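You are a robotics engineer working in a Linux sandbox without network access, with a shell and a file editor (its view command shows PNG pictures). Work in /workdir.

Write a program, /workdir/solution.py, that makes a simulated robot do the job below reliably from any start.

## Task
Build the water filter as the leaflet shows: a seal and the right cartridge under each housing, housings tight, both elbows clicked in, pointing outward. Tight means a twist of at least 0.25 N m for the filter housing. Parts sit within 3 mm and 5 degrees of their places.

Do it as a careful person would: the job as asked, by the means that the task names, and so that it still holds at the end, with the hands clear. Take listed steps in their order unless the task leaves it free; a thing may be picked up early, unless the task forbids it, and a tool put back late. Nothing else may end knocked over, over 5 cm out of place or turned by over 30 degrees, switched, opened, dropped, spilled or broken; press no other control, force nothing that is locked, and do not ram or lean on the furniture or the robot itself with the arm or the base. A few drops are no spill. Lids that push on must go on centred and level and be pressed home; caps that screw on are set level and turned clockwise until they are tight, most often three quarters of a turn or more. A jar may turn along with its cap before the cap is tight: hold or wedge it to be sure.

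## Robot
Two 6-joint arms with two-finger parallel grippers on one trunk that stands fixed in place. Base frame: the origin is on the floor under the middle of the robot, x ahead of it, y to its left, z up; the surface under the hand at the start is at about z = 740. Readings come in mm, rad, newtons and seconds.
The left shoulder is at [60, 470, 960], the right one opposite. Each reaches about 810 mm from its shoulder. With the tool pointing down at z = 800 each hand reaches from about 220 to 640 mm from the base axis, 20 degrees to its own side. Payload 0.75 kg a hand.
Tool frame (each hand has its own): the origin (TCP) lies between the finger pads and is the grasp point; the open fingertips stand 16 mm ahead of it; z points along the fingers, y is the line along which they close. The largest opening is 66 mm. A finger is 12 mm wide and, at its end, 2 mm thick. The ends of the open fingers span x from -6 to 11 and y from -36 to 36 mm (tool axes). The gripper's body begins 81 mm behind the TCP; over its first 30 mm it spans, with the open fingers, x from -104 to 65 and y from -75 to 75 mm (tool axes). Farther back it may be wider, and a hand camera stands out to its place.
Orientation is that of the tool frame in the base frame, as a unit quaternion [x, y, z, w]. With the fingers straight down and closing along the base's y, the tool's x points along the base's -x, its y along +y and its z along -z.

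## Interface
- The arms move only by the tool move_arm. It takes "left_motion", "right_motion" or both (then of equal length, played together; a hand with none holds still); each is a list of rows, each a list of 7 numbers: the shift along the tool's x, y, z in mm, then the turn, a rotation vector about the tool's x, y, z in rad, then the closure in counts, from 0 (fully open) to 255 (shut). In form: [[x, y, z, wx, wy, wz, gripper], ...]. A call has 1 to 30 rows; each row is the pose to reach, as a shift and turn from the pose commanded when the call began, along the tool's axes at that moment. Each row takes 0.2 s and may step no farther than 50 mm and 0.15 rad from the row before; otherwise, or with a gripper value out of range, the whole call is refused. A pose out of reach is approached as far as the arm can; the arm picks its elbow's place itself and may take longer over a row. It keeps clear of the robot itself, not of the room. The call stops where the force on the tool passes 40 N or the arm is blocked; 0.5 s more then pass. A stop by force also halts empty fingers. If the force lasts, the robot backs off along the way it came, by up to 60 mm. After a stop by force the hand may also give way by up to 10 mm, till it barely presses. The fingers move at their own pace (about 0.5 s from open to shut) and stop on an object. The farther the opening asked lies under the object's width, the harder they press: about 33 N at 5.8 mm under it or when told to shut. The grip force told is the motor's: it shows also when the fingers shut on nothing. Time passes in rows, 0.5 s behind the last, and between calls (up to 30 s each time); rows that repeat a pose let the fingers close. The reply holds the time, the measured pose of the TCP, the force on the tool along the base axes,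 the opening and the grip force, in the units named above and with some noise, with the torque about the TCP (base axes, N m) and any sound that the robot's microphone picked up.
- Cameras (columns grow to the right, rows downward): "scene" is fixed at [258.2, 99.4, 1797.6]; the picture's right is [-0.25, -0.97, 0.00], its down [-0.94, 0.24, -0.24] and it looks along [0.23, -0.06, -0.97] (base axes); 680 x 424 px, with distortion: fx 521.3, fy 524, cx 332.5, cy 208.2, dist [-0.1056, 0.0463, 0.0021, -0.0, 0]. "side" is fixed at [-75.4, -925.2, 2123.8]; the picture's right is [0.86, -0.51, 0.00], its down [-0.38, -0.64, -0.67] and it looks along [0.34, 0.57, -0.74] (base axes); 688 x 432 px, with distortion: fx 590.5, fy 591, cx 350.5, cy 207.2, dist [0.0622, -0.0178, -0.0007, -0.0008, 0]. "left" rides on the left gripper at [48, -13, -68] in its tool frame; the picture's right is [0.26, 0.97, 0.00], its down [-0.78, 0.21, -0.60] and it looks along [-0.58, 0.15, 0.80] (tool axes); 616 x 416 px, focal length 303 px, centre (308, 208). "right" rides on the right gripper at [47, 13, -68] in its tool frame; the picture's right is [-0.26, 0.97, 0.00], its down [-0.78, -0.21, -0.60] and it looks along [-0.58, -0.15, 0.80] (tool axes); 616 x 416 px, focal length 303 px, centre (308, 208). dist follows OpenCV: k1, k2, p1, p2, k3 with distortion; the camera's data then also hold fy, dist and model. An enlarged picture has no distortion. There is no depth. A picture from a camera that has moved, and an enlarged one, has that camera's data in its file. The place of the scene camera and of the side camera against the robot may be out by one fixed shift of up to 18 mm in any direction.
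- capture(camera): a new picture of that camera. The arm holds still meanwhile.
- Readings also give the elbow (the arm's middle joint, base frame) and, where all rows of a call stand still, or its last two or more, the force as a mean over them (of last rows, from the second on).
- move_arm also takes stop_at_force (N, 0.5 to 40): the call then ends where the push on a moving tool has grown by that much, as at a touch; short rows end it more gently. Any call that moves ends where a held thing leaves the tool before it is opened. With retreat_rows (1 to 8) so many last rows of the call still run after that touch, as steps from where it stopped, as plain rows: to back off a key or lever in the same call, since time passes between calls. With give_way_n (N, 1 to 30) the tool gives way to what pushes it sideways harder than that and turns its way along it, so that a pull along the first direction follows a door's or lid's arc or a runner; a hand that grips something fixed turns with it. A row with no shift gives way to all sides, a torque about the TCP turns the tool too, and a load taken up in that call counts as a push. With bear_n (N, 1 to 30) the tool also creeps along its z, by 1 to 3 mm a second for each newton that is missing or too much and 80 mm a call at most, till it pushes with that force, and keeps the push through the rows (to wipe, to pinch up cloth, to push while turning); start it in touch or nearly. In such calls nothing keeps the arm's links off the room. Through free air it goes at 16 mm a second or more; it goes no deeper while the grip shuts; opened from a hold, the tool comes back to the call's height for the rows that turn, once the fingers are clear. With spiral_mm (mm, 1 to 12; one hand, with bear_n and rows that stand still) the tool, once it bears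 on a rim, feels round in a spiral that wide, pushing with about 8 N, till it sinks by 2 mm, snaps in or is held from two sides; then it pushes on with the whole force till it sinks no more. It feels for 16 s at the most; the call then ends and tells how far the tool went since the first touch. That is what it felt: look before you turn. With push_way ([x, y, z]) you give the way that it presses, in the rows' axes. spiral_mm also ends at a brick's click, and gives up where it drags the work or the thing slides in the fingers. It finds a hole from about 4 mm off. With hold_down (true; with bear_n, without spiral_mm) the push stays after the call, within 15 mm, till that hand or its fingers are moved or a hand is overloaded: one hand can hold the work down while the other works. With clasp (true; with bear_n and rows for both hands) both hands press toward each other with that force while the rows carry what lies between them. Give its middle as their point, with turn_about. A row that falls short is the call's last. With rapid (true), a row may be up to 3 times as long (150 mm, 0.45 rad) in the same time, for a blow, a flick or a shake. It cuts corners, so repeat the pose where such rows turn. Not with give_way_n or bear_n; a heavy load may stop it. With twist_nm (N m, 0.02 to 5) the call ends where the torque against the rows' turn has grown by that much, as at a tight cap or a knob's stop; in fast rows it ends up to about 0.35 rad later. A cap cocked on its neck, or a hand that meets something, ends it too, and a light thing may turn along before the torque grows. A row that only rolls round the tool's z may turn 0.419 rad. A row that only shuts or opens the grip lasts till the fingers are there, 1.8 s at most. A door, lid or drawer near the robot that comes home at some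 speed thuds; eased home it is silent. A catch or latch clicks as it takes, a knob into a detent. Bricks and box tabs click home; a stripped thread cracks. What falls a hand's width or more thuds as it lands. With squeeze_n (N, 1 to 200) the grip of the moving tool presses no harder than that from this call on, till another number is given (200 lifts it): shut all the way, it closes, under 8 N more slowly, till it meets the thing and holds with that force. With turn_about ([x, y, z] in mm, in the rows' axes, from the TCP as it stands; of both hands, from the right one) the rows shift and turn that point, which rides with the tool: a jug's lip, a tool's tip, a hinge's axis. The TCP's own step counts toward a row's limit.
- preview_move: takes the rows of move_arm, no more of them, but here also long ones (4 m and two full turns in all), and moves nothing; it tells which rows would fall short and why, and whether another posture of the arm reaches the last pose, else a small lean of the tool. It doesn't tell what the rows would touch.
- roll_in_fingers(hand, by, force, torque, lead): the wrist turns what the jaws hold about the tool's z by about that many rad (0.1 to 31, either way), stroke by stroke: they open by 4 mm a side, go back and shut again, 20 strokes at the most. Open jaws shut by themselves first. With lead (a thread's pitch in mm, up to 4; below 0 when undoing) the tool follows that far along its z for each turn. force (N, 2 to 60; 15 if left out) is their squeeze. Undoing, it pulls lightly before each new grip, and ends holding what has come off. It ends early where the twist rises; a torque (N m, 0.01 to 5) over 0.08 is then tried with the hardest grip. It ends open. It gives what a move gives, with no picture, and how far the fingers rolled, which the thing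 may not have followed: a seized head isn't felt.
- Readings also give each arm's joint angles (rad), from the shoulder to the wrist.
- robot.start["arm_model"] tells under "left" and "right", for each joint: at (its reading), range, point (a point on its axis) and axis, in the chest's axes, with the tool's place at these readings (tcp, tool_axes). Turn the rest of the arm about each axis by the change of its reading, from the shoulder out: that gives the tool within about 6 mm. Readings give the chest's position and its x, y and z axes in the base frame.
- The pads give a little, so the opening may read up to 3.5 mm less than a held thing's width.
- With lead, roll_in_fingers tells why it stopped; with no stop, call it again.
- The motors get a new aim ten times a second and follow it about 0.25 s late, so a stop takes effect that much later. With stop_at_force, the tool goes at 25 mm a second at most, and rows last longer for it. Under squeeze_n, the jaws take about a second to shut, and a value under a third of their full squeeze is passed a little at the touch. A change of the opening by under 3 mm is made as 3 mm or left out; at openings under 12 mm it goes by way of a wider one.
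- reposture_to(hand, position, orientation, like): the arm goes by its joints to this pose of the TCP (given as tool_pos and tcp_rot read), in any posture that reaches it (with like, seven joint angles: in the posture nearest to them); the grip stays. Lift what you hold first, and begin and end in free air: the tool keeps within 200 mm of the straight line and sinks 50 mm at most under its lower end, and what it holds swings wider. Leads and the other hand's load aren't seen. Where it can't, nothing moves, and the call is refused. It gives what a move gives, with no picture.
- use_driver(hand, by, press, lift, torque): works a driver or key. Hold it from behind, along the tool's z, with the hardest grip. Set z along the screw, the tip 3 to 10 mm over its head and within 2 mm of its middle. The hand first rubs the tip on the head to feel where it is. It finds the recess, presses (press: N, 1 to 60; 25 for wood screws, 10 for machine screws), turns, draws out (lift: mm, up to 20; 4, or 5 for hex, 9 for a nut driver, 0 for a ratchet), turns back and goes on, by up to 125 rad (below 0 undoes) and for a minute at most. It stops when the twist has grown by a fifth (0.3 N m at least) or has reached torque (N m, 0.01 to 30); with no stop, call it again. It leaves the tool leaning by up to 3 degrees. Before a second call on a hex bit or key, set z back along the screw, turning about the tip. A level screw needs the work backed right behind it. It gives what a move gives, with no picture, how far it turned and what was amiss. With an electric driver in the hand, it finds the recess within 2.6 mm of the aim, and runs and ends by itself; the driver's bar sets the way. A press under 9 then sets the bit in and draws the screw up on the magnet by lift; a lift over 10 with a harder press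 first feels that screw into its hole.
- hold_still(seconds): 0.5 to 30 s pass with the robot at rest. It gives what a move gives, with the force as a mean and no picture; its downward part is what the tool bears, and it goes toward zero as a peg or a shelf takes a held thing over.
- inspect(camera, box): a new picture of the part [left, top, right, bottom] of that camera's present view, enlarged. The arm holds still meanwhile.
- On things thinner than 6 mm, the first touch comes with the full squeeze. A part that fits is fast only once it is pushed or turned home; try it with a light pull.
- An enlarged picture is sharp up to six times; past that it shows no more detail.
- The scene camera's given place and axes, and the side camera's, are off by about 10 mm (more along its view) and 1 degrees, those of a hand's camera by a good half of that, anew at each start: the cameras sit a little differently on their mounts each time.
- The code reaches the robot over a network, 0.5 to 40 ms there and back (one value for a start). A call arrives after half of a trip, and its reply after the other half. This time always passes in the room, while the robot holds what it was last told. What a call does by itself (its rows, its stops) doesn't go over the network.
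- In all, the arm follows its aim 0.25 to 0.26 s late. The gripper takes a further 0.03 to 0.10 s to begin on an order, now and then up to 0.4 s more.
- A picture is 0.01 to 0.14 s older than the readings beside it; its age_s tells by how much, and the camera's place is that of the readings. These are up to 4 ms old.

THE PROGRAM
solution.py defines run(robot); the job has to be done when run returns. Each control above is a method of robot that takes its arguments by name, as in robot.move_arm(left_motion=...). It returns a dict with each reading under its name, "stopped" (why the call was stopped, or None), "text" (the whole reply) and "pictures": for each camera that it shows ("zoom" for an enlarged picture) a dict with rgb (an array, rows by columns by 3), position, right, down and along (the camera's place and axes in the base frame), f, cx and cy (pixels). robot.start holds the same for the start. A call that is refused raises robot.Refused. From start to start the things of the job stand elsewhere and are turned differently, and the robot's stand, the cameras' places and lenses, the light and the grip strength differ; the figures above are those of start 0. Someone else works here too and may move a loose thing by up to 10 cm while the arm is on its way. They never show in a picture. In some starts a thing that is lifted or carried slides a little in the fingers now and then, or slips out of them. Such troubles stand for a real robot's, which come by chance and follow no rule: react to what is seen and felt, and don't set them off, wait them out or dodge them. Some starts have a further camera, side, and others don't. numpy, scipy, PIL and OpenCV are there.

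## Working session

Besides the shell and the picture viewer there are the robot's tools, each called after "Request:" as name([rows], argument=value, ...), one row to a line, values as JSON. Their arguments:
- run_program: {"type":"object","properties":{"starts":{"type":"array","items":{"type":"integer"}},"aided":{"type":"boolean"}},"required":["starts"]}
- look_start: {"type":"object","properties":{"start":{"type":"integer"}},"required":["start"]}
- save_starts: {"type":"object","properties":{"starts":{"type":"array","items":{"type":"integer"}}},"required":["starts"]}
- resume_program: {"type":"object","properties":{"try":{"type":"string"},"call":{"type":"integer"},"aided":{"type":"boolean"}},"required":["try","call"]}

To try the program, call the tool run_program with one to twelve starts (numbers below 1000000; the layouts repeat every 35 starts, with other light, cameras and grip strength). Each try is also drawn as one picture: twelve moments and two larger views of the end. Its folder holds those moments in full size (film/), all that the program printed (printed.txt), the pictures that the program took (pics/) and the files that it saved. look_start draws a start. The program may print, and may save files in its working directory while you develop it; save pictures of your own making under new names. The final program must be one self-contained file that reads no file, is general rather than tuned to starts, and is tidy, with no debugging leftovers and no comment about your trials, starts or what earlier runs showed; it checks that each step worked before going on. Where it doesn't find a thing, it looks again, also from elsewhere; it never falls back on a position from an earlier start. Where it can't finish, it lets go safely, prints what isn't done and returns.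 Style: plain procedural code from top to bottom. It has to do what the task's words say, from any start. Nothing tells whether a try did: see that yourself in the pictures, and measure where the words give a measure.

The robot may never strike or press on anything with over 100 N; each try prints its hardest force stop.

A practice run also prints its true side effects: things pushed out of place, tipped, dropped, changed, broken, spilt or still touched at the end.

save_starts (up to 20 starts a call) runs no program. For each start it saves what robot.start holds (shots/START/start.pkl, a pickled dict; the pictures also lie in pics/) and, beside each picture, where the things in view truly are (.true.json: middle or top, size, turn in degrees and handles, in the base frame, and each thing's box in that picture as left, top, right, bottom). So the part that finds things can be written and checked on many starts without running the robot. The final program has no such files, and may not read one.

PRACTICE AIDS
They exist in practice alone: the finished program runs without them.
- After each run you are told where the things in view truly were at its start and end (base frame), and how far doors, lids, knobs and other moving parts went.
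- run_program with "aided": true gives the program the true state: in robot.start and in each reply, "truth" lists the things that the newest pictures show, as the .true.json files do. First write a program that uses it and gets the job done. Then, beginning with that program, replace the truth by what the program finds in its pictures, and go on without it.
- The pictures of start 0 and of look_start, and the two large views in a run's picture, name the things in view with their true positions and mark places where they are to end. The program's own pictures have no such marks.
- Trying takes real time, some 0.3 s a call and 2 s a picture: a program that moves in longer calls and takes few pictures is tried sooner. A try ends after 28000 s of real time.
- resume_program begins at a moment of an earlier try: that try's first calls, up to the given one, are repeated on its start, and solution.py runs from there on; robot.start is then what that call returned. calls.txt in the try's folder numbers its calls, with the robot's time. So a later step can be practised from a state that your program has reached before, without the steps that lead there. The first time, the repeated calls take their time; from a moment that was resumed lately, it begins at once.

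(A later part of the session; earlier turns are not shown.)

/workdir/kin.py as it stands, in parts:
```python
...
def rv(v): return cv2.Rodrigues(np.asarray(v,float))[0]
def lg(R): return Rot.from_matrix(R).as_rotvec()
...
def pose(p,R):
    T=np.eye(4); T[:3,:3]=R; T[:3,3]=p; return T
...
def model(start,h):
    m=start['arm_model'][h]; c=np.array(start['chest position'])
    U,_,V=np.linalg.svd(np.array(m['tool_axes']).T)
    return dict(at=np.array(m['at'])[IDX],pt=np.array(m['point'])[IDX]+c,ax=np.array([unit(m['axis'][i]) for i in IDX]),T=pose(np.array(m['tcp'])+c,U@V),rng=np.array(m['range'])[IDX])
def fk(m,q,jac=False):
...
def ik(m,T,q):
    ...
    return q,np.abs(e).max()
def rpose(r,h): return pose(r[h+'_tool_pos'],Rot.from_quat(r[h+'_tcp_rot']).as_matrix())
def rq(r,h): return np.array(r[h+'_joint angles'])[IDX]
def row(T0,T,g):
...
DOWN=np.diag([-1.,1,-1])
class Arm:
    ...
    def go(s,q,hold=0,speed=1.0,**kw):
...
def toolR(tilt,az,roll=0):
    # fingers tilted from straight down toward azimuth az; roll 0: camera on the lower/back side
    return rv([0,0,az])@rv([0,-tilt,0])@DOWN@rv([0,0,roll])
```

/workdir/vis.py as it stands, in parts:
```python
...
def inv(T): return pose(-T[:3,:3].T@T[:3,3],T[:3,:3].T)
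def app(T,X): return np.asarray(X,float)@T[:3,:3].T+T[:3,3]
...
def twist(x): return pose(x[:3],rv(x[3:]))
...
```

```bash
cd /workdir; cat > t6.py <<'E'
from vis import *
from scipy.optimize import least_squares
np.set_printoptions(precision=2,suppress=True,linewidth=200)
g,D=pickle.load(open('cal1.pkl','rb'))
def frames(m,q):
    T=np.eye(4); A=[];P=[]
    for i in range(6):
        A.append(T[:3,:3]@m['ax'][i]); P.append(T[:3,:3]@m['pt'][i]+T[:3,3])
        R=rv(m['ax'][i]*(q[i]-m['at'][i])); T=T@pose(m['pt'][i]-R@m['pt'][i],R)
    return np.array(A),np.array(P),T@m['T']
def grav(m,q):
    A,P,T=frames(m,q)
    pts=[(1,P[1]+0.7*(P[2]-P[1]),0.8),(2,P[2]+0.35*(P[4]-P[2]),0.35),(3,P[2]+.85*(P[4]-P[2]),0.45),(4,P[4]+.45*(P[5]-P[4]),0.15),(5,app(T,[-15,0,-120]),0.7)]
    return np.array([sum(A[i]@np.cross(p-P[i],[0,0,-9.81*ms])/1000 for k,p,ms in pts if k>=i) for i in range(6)])
def prep(run):
    out=[]
    for d in D:
        if d[0]!=run or d[1]<5: continue
        h=d[5]; r,qc,q0=d[4]; m=model(d[6],h)
        out.append(dict(h=h,m=m,Tc=d[2],M=d[3],q=rq(r,h),Tr=rpose(r,h),dq=qc-q0,r=r))
    for h in('left','right'):
        X=[inv(o['Tr'])@o['Tc'] for o in out if o['h']==h]
        X0=pose(np.mean([x[:3,3] for x in X],0),Rot.from_matrix([x[:3,:3] for x in X]).mean().as_matrix())
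        for o in out:
            if o['h']==h:
                o['X']=X0; o['q2'],_=ik(o['m'],o['Tc']@inv(X0),o['q']); o['g']=grav(o['m'],o['q2'])
    return out
if __name__=='__main__':
 for run in('005_start0','005_start6'):
    O=prep(run); Man=[d[7] for d in D if d[0]==run][0]
    print('ik-vs-read',np.std([o['q2']-o['q'] for o in O],0)*1000)
    for use in ([],['g'],['g','b'],['g','b','s'],['g','b','s','k']):
        def res(x,show=False):
            W=Man@twist([x[0],x[1],x[2],0,0,x[3]/1000]); R=[]
            for o in O:
                y=x[5:41] if o['h']=='left' else x[41:77]
                q=o['q2']+y[:6]/1000
                if 'g' in use: q=q+y[12:18]/1000*o['g']
                if 'b' in use: q=q+y[18:24]/1000*np.where(np.abs(o['g'])>0.08,np.sign(o['g']),-np.sign(o['dq']))
                if 's' in use: q=q+y[24:30]/1000*o['q2']
                if 'k' in use: q=q+y[30:36]/1000*np.sin(o['q2'])
                Tc=fk(o['m'],q)@o['X']@twist(np.r_[y[6:9],y[9:12]/1000])
                M=o['M'].copy(); M[:3,3]*=1+x[4]/1000
                E=inv(Tc)@W@inv(M); R.append(np.r_[E[:3,3],200*lg(E[:3,:3])])
            R=np.array(R)
            if show: return R
            return np.r_[R.ravel(),x*0.01]
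        s=least_squares(res,np.zeros(77),loss='soft_l1'); x=s.x
        print(run,use,'rms',res(x,True).std(0),'man',Man[:3,3]+x[:3],x[3:5])
        for y in(x[5:41],x[41:77]): print('   off',y[:6],'cam',y[6:12],'g',y[12:18],'b',y[18:24],'s',y[24:30] if 's' in use else '',y[30:36] if 'k' in use else '')
E
time python3 t6.py
```

```text
ik-vs-read [1.11 1.62 2.45 1.6  1.54 2.22]
005_start0 [] rms [1.42 1.25 0.62 0.58 0.7  0.69] man [479.64   1.82 776.72] [12.76  3.65]
   off [ 18.37   6.37  -8.79 -55.71  15.21 -23.94] cam [-0.12 -1.6   7.31  5.7  -8.26 23.51] g [ 0. -0.  0.  0. -0. -0.] b [0. 0. 0. 0. 0. 0.] s  
   off [-16.42   1.85  -1.09  45.35   5.82   5.15] cam [ 2.14  2.85  5.1   5.16 -0.7   5.62] g [0. 0. 0. 0. 0. 0.] b [0. 0. 0. 0. 0. 0.] s  
005_start0 ['g'] rms [1.39 1.23 0.64 0.55 0.55 0.54] man [479.71   2.22 776.38] [13.27  3.6 ]
   off [ 17.94   4.49 -17.14 -55.96  14.39 -24.04] cam [-0.18 -1.82  7.8   5.09 -9.02 23.03] g [-0.    0.05  2.4  16.58  4.49 11.92] b [ 0. -0. -0. -0. -0.  0.] s  
   off [-16.19   2.89  -6.28  45.12   5.96   4.99] cam [ 2.17  2.58  5.65  4.62 -0.7   5.55] g [ 0.   -0.11  0.98  7.07  5.25 37.89] b [0. 0. 0. 0. 0. 0.] s  
005_start0 ['g', 'b'] rms [1.34 1.2  0.69 0.57 0.54 0.53] man [479.78   2.37 776.37] [13.54  3.1 ]
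   off [ 17.72   2.08  -8.26 -55.97  14.58 -23.98] cam [-0.17 -1.89  8.07  5.04 -8.96 23.06] g [ 0.    0.07  2.35 15.68  2.68 10.33] b [-0.2   1.97 -8.3   0.1   0.42 -0.35] s  
   off [-16.17   1.95  -4.7   44.8    5.63   4.89] cam [ 2.04  2.59  5.79  4.66 -0.58  5.44] g [-0.   -0.17  1.55 13.42  6.71 46.52] b [ 0.96  1.97 -4.53 -1.6  -0.05  0.75] s  
005_start0 ['g', 'b', 's'] rms [1.26 1.08 0.56 0.55 0.47 0.49] man [478.96   2.05 777.59] [13.51 -2.86]
   off [ 24.33   3.6    0.09 -56.32  17.28 -23.3 ] cam [-0.26 -1.75  8.24  5.6  -8.56 22.49] g [ 0.   -0.02  1.01  8.42  1.65 20.7 ] b [-0.25  3.64  0.06  0.25  0.28  0.21] s [-5.94 -7.11 -6.85 -1.98 -4.88 -0.14] 
   off [-7.31 -4.26 12.16 44.09  9.61  5.56] cam [ 1.97  2.85  5.16  6.   -1.11  5.97] g [-0.    2.69 -0.83  3.88  4.05 91.77] b [ 0.46 -4.2  12.16 -1.23 -0.01  0.77] s [ -8.93 -28.7  -12.79  -4.07  -8.65  -1.45] 
005_start0 ['g', 'b', 's', 'k'] rms [1.23 1.02 0.55 0.55 0.47 0.45] man [478.92   2.01 777.32] [13.57 -2.84]
   off [ 22.45   0.62   3.17 -56.73  19.52 -23.05] cam [-0.33 -1.86  8.29  5.77 -8.52 22.23] g [ 0.    1.11 -0.68  8.73  0.75 11.34] b [-0.29  0.59  3.01 -0.04  0.07  0.04] s [-15.02  16.3   -7.23  11.67  -1.59   0.07] [ 13.78 -32.17   2.41 -15.62  -7.36  -0.36]
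   off [-7.41  0.79 11.49 44.19 17.64  5.51] cam [ 2.02  2.92  4.96  5.76 -1.04  5.97] g [ 0.    0.85  0.89  9.63 -4.87 76.2 ] b [ 0.47  0.76 11.48 -1.1   1.19  0.81] s [-11.39 -76.   -13.79 -13.99  -2.52  -0.72] [  3.05  61.58  -3.2   15.05 -18.39  -1.07]
ik-vs-read [1.69 2.   3.   2.4  2.37 3.13]
005_start6 [] rms [0.6  0.79 0.5  0.39 0.38 0.45] man [488.94   5.31 776.16] [18.01  5.82]
   off [-19.03   4.16  -2.79   9.02   0.37 -40.87] cam [ -2.48  -0.15   4.22  15.11 -21.77  33.15] g [-0.  0. -0. -0. -0.  0.] b [-0. -0.  0.  0.  0. -0.] s  
   off [ 13.04   8.25  -4.74 -13.41 -59.94 -20.08] cam [  1.34  -0.71  -8.01  -1.49  11.96 -15.97] g [0. 0. 0. 0. 0. 0.] b [0. 0. 0. 0. 0. 0.] s  
005_start6 ['g'] rms [0.58 0.79 0.43 0.38 0.34 0.39] man [489.03   4.9  775.85] [17.48  4.2 ]
   off [-18.81   7.28   9.92   9.34   0.29 -41.12] cam [ -2.45  -0.49   5.26  14.29 -21.77  33.45] g [-0.   -0.36 -3.53  6.78  5.41  1.86] b [-0. -0.  0. -0. -0.  0.] s  
   off [ 12.41   9.74  -4.28 -13.41 -60.29 -20.05] cam [  1.29  -0.84  -7.46  -1.74  11.85 -16.  ] g [  0.    -0.28   0.23  -0.19  -3.72 -28.82] b [0. 0. 0. 0. 0. 0.] s  
005_start6 ['g', 'b'] rms [0.58 0.78 0.43 0.37 0.34 0.38] man [489.03   5.01 775.8 ] [17.5   4.14]
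   off [-18.92   3.56   5.04   9.37   0.31 -41.19] cam [ -2.43  -0.51   5.29  14.3  -21.84  33.46] g [-0.   -0.36 -3.48  6.3   6.45  1.75] b [-0.21  3.47  5.05  0.07 -0.38 -0.52] s  
   off [ 12.59   5.04  -1.77 -13.56 -60.38 -19.99] cam [  1.3   -0.82  -7.4   -2.1   11.84 -15.95] g [  0.    -0.29   0.03  -0.21  -7.87 -29.4 ] b [ 0.26  5.08 -1.88  0.21  1.31 -0.35] s  
005_start6 ['g', 'b', 's'] rms [0.53 0.77 0.39 0.36 0.32 0.34] man [488.47   5.29 776.53] [17.73  1.86]
   off [-17.31  -0.73  12.6    9.11   2.58 -40.72] cam [ -2.47  -0.3    5.28  14.5  -21.41  33.25] g [ 0.    1.17 -5.33  4.67  5.92 10.25] b [-0.26 -0.76 12.54 -0.13 -0.16 -0.57] s [ -1.19 -11.92  -3.57  -0.85  -3.35  -0.23] 
   off [ 16.64  -5.57  10.85 -13.35 -57.19 -19.7 ] cam [  1.37  -0.7   -7.45  -1.44  12.09 -15.39] g [  0.     3.91  -4.46  -0.82  -3.41 -30.08] b [ 0.19 -5.62 10.87 -0.66  0.8   0.16] s [ -3.17 -30.73  -4.42  -0.09  -4.3    0.53] 
005_start6 ['g', 'b', 's', 'k'] rms [0.52 0.76 0.38 0.37 0.3  0.33] man [488.46   5.25 776.53] [17.65  1.96]
   off [-18.65  -5.23  18.88   8.92  -0.17 -40.73] cam [ -2.48  -0.39   5.39  14.52 -21.48  33.21] g [ 0.    2.84 -6.97  2.2   8.93  4.3 ] b [-0.22 -5.3  18.86 -0.27 -0.52 -0.68] s [ -4.51 -17.19  -4.83   8.86 -12.79   0.74] [  5.83  -5.66  -4.41 -12.68  15.2   -1.52]
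   off [ 15.27  -7.87  11.68 -13.1  -57.94 -19.66] cam [  1.39  -0.8   -7.33  -1.26  12.09 -15.42] g [ -0.     4.68  -5.75  -1.25  -1.76 -25.8 ] b [ 0.08 -7.93 11.68 -1.2   0.31  0.33] s [-7.91 -9.73 -3.82  0.55 -5.53 -0.39] [  7.69 -26.78   2.85  -2.15   3.05   1.87]
real	2m7.210s
user	2m26.431s
sys	0m0.072s
```

```bash
cd /workdir; cat > t7.py <<'E'
from t6 import *
for run in('005_start0','005_start6'):
  for h in ('left','right'):
    st=[d[6] for d in D if d[0]==run][0]; m=model(st,h); T0=fk(m,m['at'])
    L=[d[4] for d in D if d[0]==run and d[1]>4 and d[5]==h]
    tau=np.array([fk(m,rq(r,h),True)[1].T@np.r_[np.array(r[h+'_wrist_force'])/1000,r[h+'_wrist_torque']] for r,_,_ in L])
    def err(x): return np.array([rq(r,h)-ik(m,T0@twist(np.r_[x[:3],x[3:6]/1000])@inv(T0)@fk(m,qc),qc)[0] for r,qc,q0 in L])*1000
    G=np.array([grav(m,rq(r,h)) for r,_,_ in L])
    def res(x): return np.r_[(err(x)-x[6:12]*tau-x[12:]*G).ravel(),0.01*x]
    s=least_squares(res,np.zeros(18)); x=s.x
    print(run,h,'init',x[:6],'mrad/Nm',x[6:12],'grav',x[12:],'rms',(err(x)-x[6:12]*tau-x[12:]*G).std(0),'raw',err(x).std(0),err(x).mean(0),'tau',tau.std(0))
    print('   cmd0',Rot.from_matrix((T0@twist(np.r_[x[:3],x[3:6]/1000]))[:3,:3]).as_quat()*100,(T0@twist(np.r_[x[:3],x[3:6]/1000]))[:3,3],T0[:3,3],Rot.from_matrix(T0[:3,:3]).as_quat()*100)
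E
time python3 t7.py
```

```text
005_start0 left init [0. 0. 0. 0. 0. 0.] mrad/Nm [-1.14 -1.74  3.03 12.26 -0.23 36.84] grav [ -0.     0.29   1.16 -39.13   3.13  57.82] rms [ 3.41 10.24  5.72  7.76  4.04  7.57] raw [ 3.48 10.34 10.51 11.17  4.1   8.19] [ 0.26  1.3   6.06 -0.46  0.46  0.66] tau [0.62 0.97 2.88 0.29 1.89 0.1 ]
   cmd0 [ 0.22 99.99  0.95 -0.73] [336.8 105.4 998. ] [336.8 105.4 998. ] [ 0.22 99.99  0.95 -0.73]
005_start0 right init [0. 0. 0. 0. 0. 0.] mrad/Nm [-0.57 -1.54  1.41  0.76  1.38 57.37] grav [  0.     1.     0.15 -29.93  -4.43 -48.55] rms [4.24 7.77 9.01 7.01 5.62 6.73] raw [4.1  7.81 9.8  6.95 6.33 9.83] [  4.1    5.07   1.53 -13.84   3.01   7.96] tau [0.73 0.86 2.74 0.28 1.97 0.11]
   cmd0 [ -0.15 100.    -0.27  -0.95] [ 448.7 -328.4 1029.8] [ 448.7 -328.4 1029.8] [ -0.15 100.    -0.27  -0.95]
005_start6 left init [0. 0. 0. 0. 0. 0.] mrad/Nm [ 2.09 -7.19  3.34  0.86 -0.96 37.28] grav [ 0.    2.84  1.92 -9.72  7.67 27.58] rms [ 5.58  8.21  5.97  9.58  5.4  10.88] raw [ 5.85  7.39 11.4   9.51  5.85 11.57] [  3.85  12.44   9.09 -24.84   0.58  10.84] tau [0.62 0.78 2.87 0.28 1.81 0.1 ]
   cmd0 [-0.14 99.99 -0.66 -1.18] [ 369.7  659.6 1042.4] [ 369.7  659.6 1042.4] [-0.14 99.99 -0.66 -1.18]
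005_start6 right init [0. 0. 0. 0. 0. 0.] mrad/Nm [ 0.37 -1.27  2.96 -1.04 -0.29 49.08] grav [  0.     0.29   0.53 -35.78   6.76   9.47] rms [4.31 6.46 4.84 6.99 4.35 6.9 ] raw [4.38 6.47 9.32 6.98 4.26 8.52] [ 3.24  1.26  3.4  -8.26  2.4   6.3 ] tau [0.76 0.75 2.65 0.3  1.54 0.1 ]
   cmd0 [-0.23 99.99 -0.67 -0.81] [ 354.8 -220.1 1042.6] [ 354.8 -220.1 1042.6] [-0.23 99.99 -0.67 -0.81]
real	0m5.187s
user	0m5.255s
sys	0m0.064s
```

```bash
cd /workdir; cat > t7.py <<'E'
from t6 import *
for run in('005_start0','005_start6'):
  for h in ('left','right'):
    st=[d[6] for d in D if d[0]==run][0]; m=model(st,h); T0=fk(m,m['at'])
    L=[d[4] for d in D if d[0]==run and d[1]>4 and d[5]==h]
    def err(x): return np.array([rq(r,h)-ik(m,T0@twist(np.r_[x[:3],x[3:6]/1000])@inv(T0)@fk(m,qc),qc)[0] for r,qc,q0 in L])*1000
    G=np.array([grav(m,rq(r,h)) for r,_,_ in L]); sg=np.array([np.sign(qc-q0) for r,qc,q0 in L])
    e0=err(np.zeros(6)); J=np.stack([(err(5*e)-e0)/5 for e in np.eye(6)],-1)
    def r0(x): return e0+J@x[:6]-x[6:12]*sg-x[12:]*G
    def res(x): return np.r_[r0(x).ravel(),0.03*x]
    s=least_squares(res,np.zeros(18)); x=s.x
    print(run,h,'init',x[:6],'fric',x[6:12],'grav',x[12:],'rms',r0(x).std(0),r0(x).mean(0))
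    print('   cmd0',Rot.from_matrix((T0@twist(np.r_[x[:3],x[3:6]/1000]))[:3,:3]).as_quat()*100,(T0@twist(np.r_[x[:3],x[3:6]/1000]))[:3,3],T0[:3,3],Rot.from_matrix(T0[:3,:3]).as_quat()*100)
    if h=='left': print(np.round(r0(x)).astype(int).T)
E
time python3 t7.py
```

```text
005_start0 left init [ -0.47  -1.16  -8.85  17.59 -14.11   0.67] fric [ -2.97 -11.27 -10.06  -2.67  -2.78  -5.48] grav [ 0.    2.1   2.75  6.87  5.67 68.47] rms [2.85 2.93 3.41 5.01 2.97 4.27] [ 0.05 -0.22  0.03 -0.15 -1.05  0.3 ]
   cmd0 [  0.25 100.     0.07  -0.03] [ 337.39  104.07 1006.82] [336.8 105.4 998. ] [ 0.22 99.99  0.95 -0.73]
[[  5   5   2  -5  -1   1   3   2  -1  -3  -1  -4  -1   0  -3  -3   0  -1   5  -1  -2   0]
 [ -2   1   0  -8   4  -1   1  -1   4  -4   1  -2  -1   0  -4  -2  -1   4   1   4   3  -1]
 [  3   2   1   4   0   3  -2  -1  -4   4   4  -2   0   2   4   3  -1  -8  -4   1  -3  -6]
 [ -2  -2  -3   1  -2  -1   1  -2   1  -2  -4  15   2   4   2   3  -4  -4   1   4 -14   2]
 [ -4  -6  -3  -5  -3  -2   2   1   4  -5  -4  -1  -1   0  -2   0  -3   5   1  -1   1   3]
 [  2  -2   9   1   0  -1  -3  -1   4  -1   0 -12   0  -2   0  -6   1   6   3  -1   7   3]]
005_start0 right init [ -0.9    0.71  -9.35  -8.2  -23.     0.2 ] fric [-3.22 -9.36 -8.89 -1.17 -1.01 -5.73] grav [  0.     2.33   2.78  16.97   2.22 -44.45] rms [2.42 4.2  3.53 1.86 3.34 2.38] [-0.03  0.32  0.03  0.63  0.32  0.79]
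   cmd0 [ -0.14 100.     0.14   0.2 ] [ 449.77 -327.64 1039.13] [ 448.7 -328.4 1029.8] [ -0.15 100.    -0.27  -0.95]
005_start6 left init [  0.13   0.79  -6.55  -9.12 -18.11  -1.33] fric [-5.29 -9.84 -8.9  -2.26 -1.51 -5.72] grav [ 0.    2.54  1.84 14.41  9.67 17.98] rms [1.99 3.74 4.97 3.56 3.28 4.6 ] [-0.07  0.36 -0.02 -0.01  0.11 -1.49]
   cmd0 [ -0.2  100.    -0.2   -0.28] [ 369.72  660.48 1048.94] [ 369.7  659.6 1042.4] [-0.14 99.99 -0.66 -1.18]
[[  3   0  -2   3   2   1   0   3   1  -2  -1   1   1  -4   1  -1  -1  -1  -1  -2  -1]
 [ -1  -2  -1   7   1   2   8   1   2   0   4   2  -6  -2  -1   5  -1  -2  -9   0  -1]
 [ -1   2  -3  -8   1   0  -1   2  -3  -1 -12  -1   1   0   0  -4   3   5  14   4   3]
 [ -5 -10  -1   3   3   1   3  -3  -2   6   2  -4  -1  -1  -3   4   1  -1   3   3   3]
 [ -3  -3  -2   8   2   3   2   0   3  -3   1   2   1  -2   4   3  -1  -4  -7   1  -2]
 [ -4  11  -3   1  -1   3   0  -2  -2  -5  -8   8  -5   0  -6  -7  -5  -1  -4   0  -3]]
005_start6 right init [ -0.47   0.41  -5.43  -8.81 -13.43   1.84] fric [-2.59 -7.08 -9.29 -1.3  -2.93 -4.62] grav [ 0.    1.55  2.35 12.78  8.   20.35] rms [2.64 2.99 2.53 4.08 3.27 4.76] [ 0.03 -0.49 -0.02  0.09 -0.66 -0.54]
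   cmd0 [ -0.14 100.    -0.23  -0.14] [ 355.35 -219.61 1048.02] [ 354.8 -220.1 1042.6] [-0.23 99.99 -0.67 -0.81]
real	0m0.973s
user	0m1.109s
sys	0m0.064s
```

```bash
cd /workdir; cat > solution.py <<'E'
import sys,os; sys.path.insert(0,'/workdir')
from kin import *
np.set_printoptions(precision=1,suppress=True,linewidth=200)
def run(robot):
    rng=np.random.default_rng(1)
    h='left'; a=Arm(robot,h); m=a.m
    T0=fk(m,a.qc); a.qc,_=ik(m,pose(T0[:3,3]+[0,0,8],DOWN),a.qc)
    log=[]
    band=np.array([4.5,11,9,1.5,1.5,5])/1000
    s=np.zeros(6)
    def cur(r): return ik(m,rpose(r,h),rq(r,h))[0]*0.3+0.7*rq(r,h)
    def step(qt,gain=1.0):
        nonlocal s
        q=rq(a.last,h); e=qt-q
        sn=np.where(np.abs(e)>0.0012,np.sign(e),s); e=np.where(np.abs(e)>0.0012,e,0)
        qc0=a.qc.copy()
        r=a.go(a.qc+gain*e+band*(sn-s)*0.85); s=sn
        log.append((qc0,a.qc.copy(),q,rq(r,h),rpose(r,h),r['left_wrist_force'],r['left_wrist_torque']))
        return r
    for k in range(8):
        X=np.array([rng.uniform(420,500),rng.uniform(0,100),rng.uniform(930,1000)]); R=toolR(rng.uniform(0.4,1.1),-0.8,0)
        T=pose(X,R); qt,_=ik(m,T,a.qc); print('target',X)
        for i in range(5):
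            r=step(qt,1 if i==0 else 0.8); print('  ',np.array(r['left_tool_pos'])-X,1000*(rq(r,h)-qt))
        if k%2:
          for i in range(10):
            X=X+[0,0,-4]; qt,_=ik(m,pose(X,R),a.qc); r=step(qt); print('  down',np.array(r['left_tool_pos'])-X,1000*(rq(r,h)-qt))
    pickle.dump(log,open('log.pkl','wb'))
E
```

```text
(no output)
```

Request:
run_program(starts=[6])

```text
start 6: the simulator could not run this start; take another
```

```bash
cd /workdir; head -48 $(ls -d runs/* | tail -1)/printed.txt
```

```text
target [460.9  95.  940.1]
   [ 0.8  2.  -0.4] [ -4.1  -1.1  -1.  -16.9  -9.3  17.5]
   [-0.   1.6 -1.4] [ -0.1  -1.1   1.   15.1 -10.3 -14.5]
   [-0.9 -0.2 -0.5] [ -0.1   0.9   3.  -11.9   3.7  10.5]
   [ 0.3 -0.1 -0.3] [-0.1  0.9 -2.   6.1 -2.3 -3.5]
   [-0.3 -1.7  0.7] [ -0.1   0.9  -1.  -21.9  10.7  22.5]
target [444.9  42.3 987.9]
   [-4.3 -3.  -2.5] [ 14.9   1.4   6.4 -30.3   4.   38.1]
   [-2.9 -2.1 -1. ] [ 12.9   3.4  -5.6 -28.3 -13.   38.1]
   [-2.7 -2.1 -0.7] [ 10.9   3.4  -5.6 -30.3 -13.   38.1]
   [-0.9 -3.1  1.1] [ 10.9   3.4  -5.6 -30.3  -1.   38.1]
   [-0.4 -2.7  1.3] [  9.9   3.4  -5.6 -30.3  -1.   38.1]
  down [ 0.7 -2.2  4.5] [  7.9  -2.3  -6.8 -29.4   1.1  37. ]
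  down [ 0.4 -0.8  3.7] [  5.9  -6.1   0.2 -35.5   6.4  35.8]
  down [-0.4 -1.4  6.2] [  5.9 -10.   -0.6 -27.5   1.7  36.7]
  down [-0.4 -1.3 10. ] [  5.9 -14.1  -8.2 -26.5  -8.   35.4]
  down [ 0.1 -0.7  3.8] [  3.9  -4.3  -3.6 -22.4  -0.5  34.2]
  down [-0.4 -0.2  5.7] [  3.9  -8.6  -3.8 -21.3  -8.1  32.9]
  down [-0.3 -0.3  1.6] [  3.9  -4.1   3.2 -20.2   4.4  31.6]
  down [ 0.2 -0.5  4.3] [  2.9  -6.7  -1.6 -19.   -2.   30.2]
  down [-0.6  0.6  0.7] [  2.9  -4.5   9.7 -18.8   9.6  28.8]
  down [-0.4  0.8  2.6] [  2.9  -6.4   3.3 -17.5  -1.7  27.3]
target [464.    2.8 982.7]
   [ 4.1  4.6 -8.5] [ -9.3  14.4  -5.4  -0.4 -14.5 -22. ]
   [ 3.1  1.6 -7.9] [ -6.3  16.4 -10.4   4.6 -12.5 -22. ]
   [ 1.3 -1.2  0.6] [  0.7   5.4  -8.4  -9.4  -3.5 -20. ]
   [ 0.4 -0.9  1.6] [  2.7   0.4  -3.4 -14.4   1.5   3. ]
   [-2.4 -1.  -0.3] [ 4.7 -2.6  5.6 -2.4  1.5 -1. ]
target [446.4  78.8 951.2]
   [-6.8  1.4 10.9] [  30.6  -39.    35.7 -167.7   22.7  199. ]
   [-0.8  1.4  6.9] [  13.6  -26.    37.7 -111.7   55.7  147. ]
   [-0.5  1.1  6.9] [  13.6  -25.    35.7 -111.7   57.7  147. ]
   [0.2 0.8 6.7] [  13.6  -21.    32.7 -111.7   57.7  147. ]
   [ 0.5 -0.1  7.6] [  13.6  -21.    28.7 -105.7   57.7  147. ]
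  down [ 1.4 -2.  13.5] [ 13.6 -26.6  22.6 -99.2  58.  147.5]
  down [ 1.6 -2.  16.3] [  13.6  -29.4   16.7 -103.7   48.3  148.1]
  down [ 2.9 -3.9 21.5] [  13.6  -33.2   10.9 -100.2   53.7  148.6]
  down [ 3.6 -6.1 26.6] [ 13.6 -39.2   7.3 -92.7  58.1 149.2]
  down [ 2.5 -7.4 27.6] [  16.6  -42.4   10.9 -101.3   63.6  150.8]
  down [ 2.8 -7.5 30.1] [  16.6  -46.6   14.7 -107.9   73.1  151.5]
  down [ 1.6 -7.5 30.6] [  16.6  -53.    33.7 -109.6  105.6  154.2]
  down [ 1.1 -8.6 33.3] [ 16.6 -59.6  44.8 -98.3 129.2 156.9]
  down [  1.1 -10.3  37.6] [ 16.6 -66.2  59.1 -87.  169.9 160.7]
  down [  0.8 -11.1  41.2] [ 18.6 -73.   61.5 -97.8 177.6 163.6]
target [430.7  40.3 944.2]
   [17.  24.1 10.9] [ -61.5 -118.   319.9  -34.8  548.    22.8]
   [16.6 21.1 12.3] [ -58.5 -116.   319.9  -37.8  565.    23.8]
   [16.1 17.6 13.9] [ -54.5 -113.   321.9   -9.8  585.    27.8]
```

```bash
cd /workdir; d=$(ls -d runs/* | tail -1); ls $d; tail -n +49 $d/printed.txt | tail -22; tail -5 $d/calls.txt; python3 -c "
from kin import *
np.set_printoptions(precision=3,suppress=True,linewidth=200)
L=pickle.load(open('$d/log.pkl','rb'))
for l in L[:32]: print(l[1],l[3]-l[1],l[5])
"
```

```text
pics
printed.txt
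solution.py
   [15.  14.  16.4] [ -49.5 -113.   321.9  -11.8  600.    30.8]
   [13.3 11.4 17.5] [ -44.5 -113.   324.9  -32.8  620.    27.8]
target [480.  28. 964.]
   [-30.4  31.4  -0.3] [   -7.7 -1603.2  3158.9 -3347.4  4857.4  3329.2]
   [-159.6  -77.7   15.3] [   95.3 -1503.2  3029.9 -4627.4  5421.4  4601.2]
   [-48.4 -42.1 223.6] [   78.3 -1473.2  2914.9 -3208.4  5882.4  3493.2]
   [-41.7   3.8 316.9] [ -304.7 -1067.2  1572.9 -4623.4  6262.4  4982.2]
   [ 21.5 126.4 431.6] [ -436.7 -1456.2  2280.9 -3895.4  6030.4  3643.2]
  down [-108.2  133.3  293.7] [  -363.7  -6063.3  10926.6 -21190.2  27229.2  19174.2]
  down [-70.8  37.5 402.2] [  -298.7 -12338.4  23468.7 -36752.9  51780.8  41132.1]
STOP stopped in row 18 (left hand): the arm was blocked; the commanded pose is now the measured one
  down [-112.4   16.   425.2] [  -174.7 -26506.4  45385.2 -74459.5 106791.9  84928.3]
  down [ 17.6 379.8 350.8] [  -3810.5  -54598.5   94456.3 -150687.9  212307.1  166598.6]tail: cannot open 'runs/006_start6/calls.txt' for reading: No such file or directory
Traceback (most recent call last):
  File "<string>", line 4, in <module>
    L=pickle.load(open('runs/006_start6/log.pkl','rb'))
                  ~~~~^^^^^^^^^^^^^^^^^^^^^^^^^^^^^^^^
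FileNotFoundError: [Errno 2] No such file or directory: 'runs/006_start6/log.pkl'
```

```bash
cd /workdir
cat > k2.py <<'E'
import numpy as np, cv2, pickle
from scipy.spatial.transform import Rotation
SIDE={'left':-1.0,'right':1.0}
UPPER,FORE,HAND,CRANK=305.853,300.0,199.744,0.19595
LOW=np.array([-3.05,-1.81,0.2,-3.05,0.0,-3.05]); HIGH=np.array([3.05,1.22,3.1,3.05,2.19,3.05])
def unit(v):
    v=np.asarray(v,float); return v/np.linalg.norm(v,axis=-1,keepdims=True)
def rot(v):
    v=np.asarray(v,float); return Rotation.from_rotvec(v.reshape(-1,3)).as_matrix().reshape(v.shape[:-1]+(3,3))
def rotvec(R): return Rotation.from_matrix(R).as_rotvec()
def spin(axis,a):
    a=np.asarray(a,float); R=np.zeros(a.shape+(3,3)); i,j=(axis+1)%3,(axis+2)%3
    R[...,axis,axis]=1; R[...,i,i]=R[...,j,j]=np.cos(a); R[...,j,i]=np.sin(a); R[...,i,j]=-np.sin(a)
    return R
def pose(p,R=np.eye(3)):
    p=np.asarray(p,float); T=np.zeros(np.broadcast_shapes(p.shape[:-1],R.shape[:-2])+(4,4)); T[...,:3,:3]=R; T[...,:3,3]=p; T[...,3,3]=1; return T
def inv(T): return np.linalg.inv(T)
def shoulder(h): return np.array([60.,-470*SIDE[h],960])
def chain(h,q):
    q=np.asarray(q,float); s=SIDE[h]
    R1=spin(2,s*q[...,0]); E=shoulder(h)+UPPER*(R1@spin(1,q[...,1]+CRANK))[...,2]
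    R3=R1@spin(1,q[...,1]+q[...,2]-np.pi/2); W=E+FORE*R3[...,0]
    R4=R3@spin(0,s*q[...,3]); R=R4@spin(1,q[...,4])@spin(0,s*q[...,5])@spin(1,np.pi/2)
    axes=np.stack([s*R1[...,2],R1[...,1],R1[...,1],s*R3[...,0],R4[...,1],s*R[...,2]],-2)
    return pose(W+HAND*R[...,2],R),E,W,axes
def fk(h,q): return chain(h,q)[0]
def jacobian(h,q):
    T,E,W,A=chain(h,q); S=shoulder(h)
    return np.vstack([np.cross(A,T[:3,3]-np.array([S,S,E,W,W,W])).T,A.T])
def ik(h,T):
    s=SIDE[h]; w=T[...,:3,3]-HAND*T[...,:3,2]-shoulder(h)
    r=np.hypot(w[...,0],w[...,1]); d=np.hypot(r,w[...,2])
    bend=np.arccos(np.clip((d*d-UPPER**2-FORE**2)/(2*UPPER*FORE),-1,1))
    a1=np.arctan2(w[...,1],w[...,0]); q3=bend+CRANK
    q2=np.arctan2(r,w[...,2])-np.arctan2(FORE*np.sin(bend),UPPER+FORE*np.cos(bend))-CRANK
    M=np.swapaxes(spin(2,a1)@spin(1,q2+q3-np.pi/2),-1,-2)@T[...,:3,:3]@spin(1,-np.pi/2)
    return np.stack([s*a1,q2,q3,s*np.arctan2(M[...,1,0],-M[...,2,0]),np.arccos(np.clip(M[...,0,0],-1,1)),s*np.arctan2(M[...,0,1],M[...,0,2])],-1)
def weight_torque(h,q):
    T,E,W,A=chain(h,q); S=shoulder(h)
    pts=[(1,S+0.7*(E-S),0.8),(2,E+0.35*(W-E),0.35),(3,E+.85*(W-E),0.45),(4,W+47*T[:3,2],0.15),(5,T[:3,:3]@[-15,0,-120]+T[:3,3],0.7)]
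    P=[S,S,E,W,W,W]
    return np.array([sum(A[i]@np.cross(p-P[i],[0,0,-9.81e-3*m]) for k,p,m in pts if k>=i) for i in range(6)])
DOWN=np.diag([-1.,1,-1])
def tool_axes(tilt,az,roll=0.0): return spin(2,az)@spin(1,-np.asarray(tilt))@DOWN@spin(2,roll)
def rpose(r,h): return pose(r[h+'_tool_pos'],Rotation.from_quat(r[h+'_tcp_rot']).as_matrix())
def rq(r,h): return np.array(r[h+'_joint angles'])[[0,1,3,4,5,6]]
def row(T0,T,g):
    D=inv(T0)@T
    return [float(x) for x in np.r_[D[:3,3],rotvec(D[:3,:3])]]+[g]
E
python3 - <<'E'
import sys; sys.path.insert(0,'/workdir')
from k2 import *
np.set_printoptions(precision=2,suppress=True,linewidth=200)
st,log=pickle.load(open('/workdir/runs/005_start0/log.pkl','rb'))
E=[];E2=[]
for l in log[5:]:
    h,c,r=l[:3]; q=rq(r,h); T=fk(h,q); Tr=rpose(r,h)
    E.append(np.r_[T[:3,3]-Tr[:3,3],1000*rotvec(T[:3,:3].T@Tr[:3,:3]),1000*(ik(h,T)-q),chain(h,q)[1]-r[h+'_elbow']])
    E2.append(1000*(ik(h,Tr)-q))
print(np.mean(E,0));print(np.std(E,0));print(np.std(E2,0))
print(log[6][1].keys(), log[6][1]['text'])
E
cat > solution.py <<'E'
import sys,os; sys.path.insert(0,'/workdir')
from k2 import *
np.set_printoptions(precision=1,suppress=True,linewidth=200)
def run(robot):
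    rng=np.random.default_rng(1)
    h='left'; last=robot.start
    qc=ik(h,pose(np.array(last['left_tool_pos'])+[0,0,8],DOWN))
    log=[]
    band=np.array([4.5,11,9,1.5,1.5,5])/1000
    s=np.zeros(6)
    def go(q,hold=0):
        nonlocal qc,last
        assert np.abs(q-qc).max()<2 and q[4]>0.3
        n=int(np.abs(q-qc).max()/0.055)+1
        assert n<28
        rows=[row(fk(h,qc),fk(h,qc+(q-qc)*(k+1)/n),0) for k in range(n)]
        last=robot.move_arm(left_motion=rows+[rows[-1]]*hold); qc=q
        return last
    def step(qt,gain=1.0,hold=0):
        nonlocal s
        q=rq(last,h); e=qt-q
        sn=np.where(np.abs(e)>0.0012,np.sign(e),s); e=np.where(np.abs(e)>0.0012,e,0)
        qc0=qc.copy()
        r=go(qc+gain*e+band*(sn-s)*0.85,hold); s=sn
        assert np.abs(qc-rq(r,h)).max()<0.1
        log.append((qc0,qc.copy(),q,rq(r,h),rpose(r,h),r['left_wrist_force'],r['left_wrist_torque']))
        return r
    for k in range(6):
        X=np.array([rng.uniform(420,500),rng.uniform(0,100),rng.uniform(930,1000)]); R=tool_axes(rng.uniform(0.3,0.6),-0.8,0)
        T=pose(X,R); qt=ik(h,T); print('target',X,qt*57)
        hold=0 if k<3 else 3
        for i in range(5):
            r=step(qt,1 if i==0 else 0.8,hold); print('  ',np.array(r['left_tool_pos'])-X,1000*(rq(r,h)-qt),1000*(qc-qt))
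        if k%2:
          for i in range(8):
            X=X+[0,0,-4]; qt=ik(h,pose(X,R)); r=step(qt,1,hold); print('  down',np.array(r['left_tool_pos'])-X,1000*(rq(r,h)-qt),1000*(qc-qt))
    pickle.dump(log,open('log.pkl','wb'))
E
```

```text
[ 0.02  0.06  0.01  0.1  -0.81 -0.13  0.   -0.    0.   -0.   -0.   -0.    0.13 -0.04  0.01]
[0.29 0.23 0.39 1.35 1.32 1.42 0.   0.   0.   0.   0.   0.   0.28 0.29 0.36]
[0.9  0.97 1.37 1.92 1.73 1.99]
dict_keys(['stopped', 'text', 'taken', 'pictures']) taken
```

Request:
run_program(starts=[6])

```text
start 6: the program ran to its end; ended at 68 s after 54 calls; force stops 0; side effects: none; picture: runs/007_start6/film.png
truly, at the start (base frame, mm): seal ring middle [541.0, -270.0, 760.0], turned -88.0 degrees; sediment cartridge middle [523.0, 384.0, 791.0], turned -27.0 degrees; seal ring middle [544.0, -360.0, 760.0], turned -88.0 degrees; carbon cartridge middle [501.0, 268.0, 791.0], turned 171.0 degrees; seal ring middle [605.0, -313.0, 760.0], turned -88.0 degrees; softener cartridge middle [446.0, 336.0, 791.0], turned -139.0 degrees; filter housing middle [677.0, 181.0, 811.0], turned -57.0 degrees; filter housing middle [577.0, 220.0, 811.0], turned -99.0 degrees; filter housing middle [677.0, 397.0, 811.0], turned -97.0 degrees; red elbow middle [314.0, -362.0, 749.0], turned 97.0 degrees; blue elbow middle [410.0, -432.0, 749.0], turned 149.0 degrees; parts board middle [576.0, -346.0, 750.0], turned -88.0 degrees
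truly, at the end (base frame, mm): seal ring middle [541.0, -270.0, 760.0], turned -88.0 degrees; sediment cartridge middle [523.0, 384.0, 791.0], turned -27.0 degrees; seal ring middle [544.0, -360.0, 760.0], turned -88.0 degrees; carbon cartridge middle [501.0, 268.0, 791.0], turned 171.0 degrees; seal ring middle [605.0, -313.0, 760.0], turned -88.0 degrees; softener cartridge middle [446.0, 336.0, 791.0], turned -139.0 degrees; filter housing middle [677.0, 181.0, 811.0], turned -57.0 degrees; filter housing middle [577.0, 220.0, 811.0], turned -99.0 degrees; filter housing middle [677.0, 397.0, 811.0], turned -97.0 degrees; red elbow middle [314.0, -362.0, 749.0], turned 97.0 degrees; blue elbow middle [410.0, -432.0, 749.0], turned 149.0 degrees; leaflet middle [797.0, -101.0, 873.0], turned -85.0 degrees; parts board middle [576.0, -346.0, 750.0], turned -88.0 degrees
4  1.7] [ 1.  -1.  -4.5 -0.6  5.9  3.7] [  1.8 -14.4   1.6  -9.4  -7.    6.3]
  down [ 0.3 -0.2  1.5] [ 1.   0.2 -4.2 -0.6  4.4  2.8] [  1.8 -13.4   6.1  -9.5 -12.9   2.6]
  down [ 0.2  0.1 -0.4] [-1.   0.2  2.3 -0.7 -4.1 -3.1] [  1.8 -13.6  10.3  -9.5 -17.3  -0.1]
  down [0.  0.5 0.1] [-1.  -0.9  2.1 -0.7  0.3 -4.1] [  1.8 -13.8   8.   -9.6 -13.2  11.5]
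  down [0.5 0.1 0.2] [-1.   1.8 -5.  -0.8  4.6 -3. ] [  1.8 -12.9   5.9  -9.7 -13.5  15.5]
  down [ 0.2  0.6 -1.4] [ -1.   -2.6   9.1  -0.9 -12.1   6.1] [  1.8 -14.7  10.9  -9.7 -18.1  18.5]
  down [-0.1  0.7  0.1] [-1.  -2.1  2.4  3.1 -0.9 -3.8] [  1.8 -12.2 -13.5  -9.8  -6.9   3.9]
  down [ 0.6  1.7 -2. ] [-1.   2.2 -0.  -8.   3.2  4.3] [  1.8 -10.1  -0.7 -15.4  -6.   16.2]
target [430.7  40.3 944.2] [49.5 29.5 71.8 -1.7 56.3  4.5]
   [ 0.6 -0.5  0.6] [-0.7 -2.5  2.5 -1.  -5.9  6.5] [ 10.5 -12.3 -15.9  -7.4  -6.6  11.9]
   [-0.  -0.5  0.3] [-0.7  2.5 -6.5  2.   6.1 -6.5] [ 10.5 -10.3 -17.9  -7.4  -1.9  -1.8]
   [ 1.   0.1 -1.5] [-0.7  2.5 -1.5 -7.  -0.9  6.5] [ 10.5 -31.    2.6  -9.   -9.3  11.9]
   [-1.6 -1.4 -1.7] [ 1.3  2.5  0.5 11.  -0.9 -9.5] [ 10.5 -33.    3.7  -0.9  -9.3  -1.8]
   [-0.6 -0.4 -1.7] [-0.7  2.5  2.5  6.  -0.9 -2.5] [  1.8 -35.    3.7 -12.2  -9.3  14.3]
target [480.  28. 964.] [46.4 30.4 70.4 -0.6 44.4  1.1]
   [-0.2  0.8  4.2] [-0.3 -8.9  2.2 -1.4  2.3  0.5] [  2.6 -18.8 -14.1 -15.7  -8.5   8.2]
   [ 1.1 -0.3  2.8] [-0.3 -3.9  1.2 -1.4 -6.7 -1.5] [  2.6 -11.7 -15.8 -14.5 -10.3   8.2]
   [ 0.5  0.8 -1.7] [-0.3  5.1 -5.8 -3.4 11.3  2.5] [  2.6  -8.6 -15.8 -13.4  -2.3  18. ]
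   [ 0.2  0.1 -4.5] [-0.3  5.1  6.2  0.6 -9.7  2.5] [  2.6 -31.4   4.2 -10.6 -13.9   7.5]
   [-0.   0.6 -1.2] [-0.3  1.1 -0.8  0.6  2.3  2.5] [  2.6 -35.6 -16.  -10.6  -3.5   5.5]
  down [1.3 0.8 1.8] [-1.3 -1.9 -2.3 -5.3  1.8  2.3] [  2.6 -18.    0.1 -10.5  -8.3   3. ]
  down [-0.8  0.2  0.1] [ 1.7 -1.1  1.5  0.8  0.2  0.1] [ 11.5 -16.1   2.4  -5.2 -10.1   0.6]
  down [-0.3 -0.5  2.9] [-0.3 -3.5 -2.5  1.9  4.5 -2. ] [  2.1 -15.    0.9  -5.1 -10.3   0.5]
  down [ 0.7 -0.6  0.6] [-0.3  0.  -0.2 -2.9 -6.3  3.8] [  2.1 -11.6   3.4  -9.6 -14.8  11. ]
  down [-0.5 -0.4 -0.4] [-0.3 -1.6  4.3  2.2 -6.1  1.6] [  2.1 -11.6   3.6  -4.1  -8.5  -1.3]
  down [-1.5 -0.3 -1.2] [ -0.3   1.6  -1.    8.4   7.  -14.6] [  2.1 -10.   -0.7  -8.9  -2.4  -2.9]
  down [0.9 0.1 1.3] [-0.3  1.7 -6.1 -5.5  5.9  6.2] [  2.1 -11.6   0.3 -17.2  -9.3  20.2]
  down [1.1 0.3 0.9] [-0.3 -1.4  1.1 -5.3 -2.1  6. ] [  2.1 -13.3   6.4  -9.2 -15.3   5.5]
```

```bash
cd /workdir; cat > t8.py <<'E'
from k2 import *
from scipy.optimize import least_squares
np.set_printoptions(precision=2,suppress=True,linewidth=200)
g,D=pickle.load(open('cal1.pkl','rb'))
def twist(x): return pose(x[:3],rot(x[3:]))
def fuse(h,r):
    q=rq(r,h); T=rpose(r,h); C=fk(h,q); J=jacobian(h,q)
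    w=np.r_[[1/.15]*3,[1/.0015]*3]
    A=np.vstack([J*w[:,None],np.eye(6)/.0007]); b=np.r_[np.r_[T[:3,3]-C[:3,3],rotvec(T[:3,:3]@C[:3,:3].T)]*w,np.zeros(6)]
    return q+np.linalg.lstsq(A,b,rcond=None)[0]
for run in('005_start0','005_start6'):
    O=[dict(h=d[5],r=d[4][0],Tc=d[2],M=d[3]) for d in D if d[0]==run and d[1]>4]
    Man=[d[7] for d in D if d[0]==run][0]; X0={}
    for h in SIDE:
        X=[inv(fk(h,fuse(h,o['r'])))@o['Tc'] for o in O if o['h']==h]
        X0[h]=pose(np.mean([x[:3,3] for x in X],0),Rotation.from_matrix([x[:3,:3] for x in X]).mean().as_matrix())
        print(h,X0[h][:3,3],np.round(X0[h][:3,:3].T*100,2).tolist(),np.std([x[:3,3] for x in X],0),1000*np.std([rotvec(x[:3,:3]@X0[h][:3,:3].T) for x in X],0))
    for mode in('joints','fused','pic','mean'):
        for o in O:
            h=o['h']; o['q']={'joints':rq(o['r'],h),'fused':fuse(h,o['r']),'pic':ik(h,o['Tc']@inv(X0[h]))}.get(mode); 
            if o['q'] is None: o['q']=(fuse(h,o['r'])+ik(h,o['Tc']@inv(X0[h])))/2
            o['g']=weight_torque(h,o['q'])
        def res(x,show=False):
            W=Man@twist([x[0],x[1],x[2],0,0,x[3]/1000]); R=[]
            for o in O:
                y=x[10:22] if o['h']=='left' else x[22:34]
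                T=fk(o['h'],o['q']+(y[:6]+x[4:10]*o['g'])/1000)
                Tc=T@X0[o['h']]@twist(np.r_[y[6:9],y[9:12]/1000])
                P=Tc@o['M']; R.append(np.r_[P[:3,3]-W[:3,3],100*rotvec(P[:3,:3]@W[:3,:3].T)])
            R=np.array(R)
            return R if show else np.r_[R.ravel(),x*0.01]
        x=np.zeros(34)
        for it in range(3):
            r=res(x); J=np.stack([(res(x+.1*e)-r)*10 for e in np.eye(34)],1); x-=np.linalg.lstsq(J,r,rcond=None)[0]
        print(run,mode,res(x,True).std(0),Man[:3,3]+x[:3],'flex',x[4:10])
E
time python3 t8.py
```

```text
left [ 47.64 -12.67 -68.24] [[25.62, 96.66, 0.01], [-77.54, 20.56, -59.7], [-57.71, 15.28, 80.22]] [0.37 0.35 0.24] [1.03 0.93 0.7 ]
right [ 47.42  12.62 -68.15] [[-25.74, 96.63, -0.04], [-77.52, -20.67, -59.7], [-57.7, -15.33, 80.23]] [0.31 0.43 0.16] [0.76 0.77 0.64]
005_start0 joints [0.58 0.59 0.6  0.29 0.45 0.28] [479.29   1.25 777.2 ] flex [-0.   -0.08 -0.76  4.11  3.63 21.61]
005_start0 fused [0.42 0.39 0.49 0.27 0.43 0.25] [479.45   1.5  776.58] flex [-0.    0.   -0.54  6.38  4.33 15.06]
005_start0 pic [0.4  0.33 0.49 0.25 0.43 0.24] [479.09   1.81 777.59] flex [-0.    0.05 -0.6   5.94  4.49  8.86]
005_start0 mean [0.39 0.35 0.48 0.26 0.43 0.24] [479.27   1.66 777.09] flex [ 0.    0.03 -0.57  6.16  4.41 11.95]
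left [ 47.41 -12.31 -67.97] [[25.65, 96.65, 0.03], [-77.53, 20.6, -59.7], [-57.71, 15.29, 80.22]] [0.65 0.53 0.21] [0.85 0.75 0.58]
right [ 47.57  12.54 -68.55] [[-25.72, 96.64, -0.05], [-77.52, -20.66, -59.69], [-57.69, -15.31, 80.23]] [0.17 0.24 0.16] [0.81 0.44 0.6 ]
005_start6 joints [0.52 0.61 0.7  0.19 0.24 0.25] [485.72   5.09 776.38] flex [-0.   -0.02  0.51  3.56 -0.82 10.37]
005_start6 fused [0.39 0.45 0.44 0.18 0.23 0.22] [486.41   5.18 776.29] flex [-0.   -0.09 -0.1   2.06 -1.3  -3.78]
005_start6 pic [0.39 0.46 0.42 0.19 0.23 0.22] [486.38   4.82 777.72] flex [ 0.   -0.14 -0.08  0.93 -1.99 -8.97]
005_start6 mean [0.38 0.44 0.42 0.18 0.23 0.22] [486.4    5.   777.01] flex [ 0.   -0.12 -0.09  1.49 -1.65 -6.36]
real	0m5.538s
user	0m7.674s
sys	0m0.117s
```

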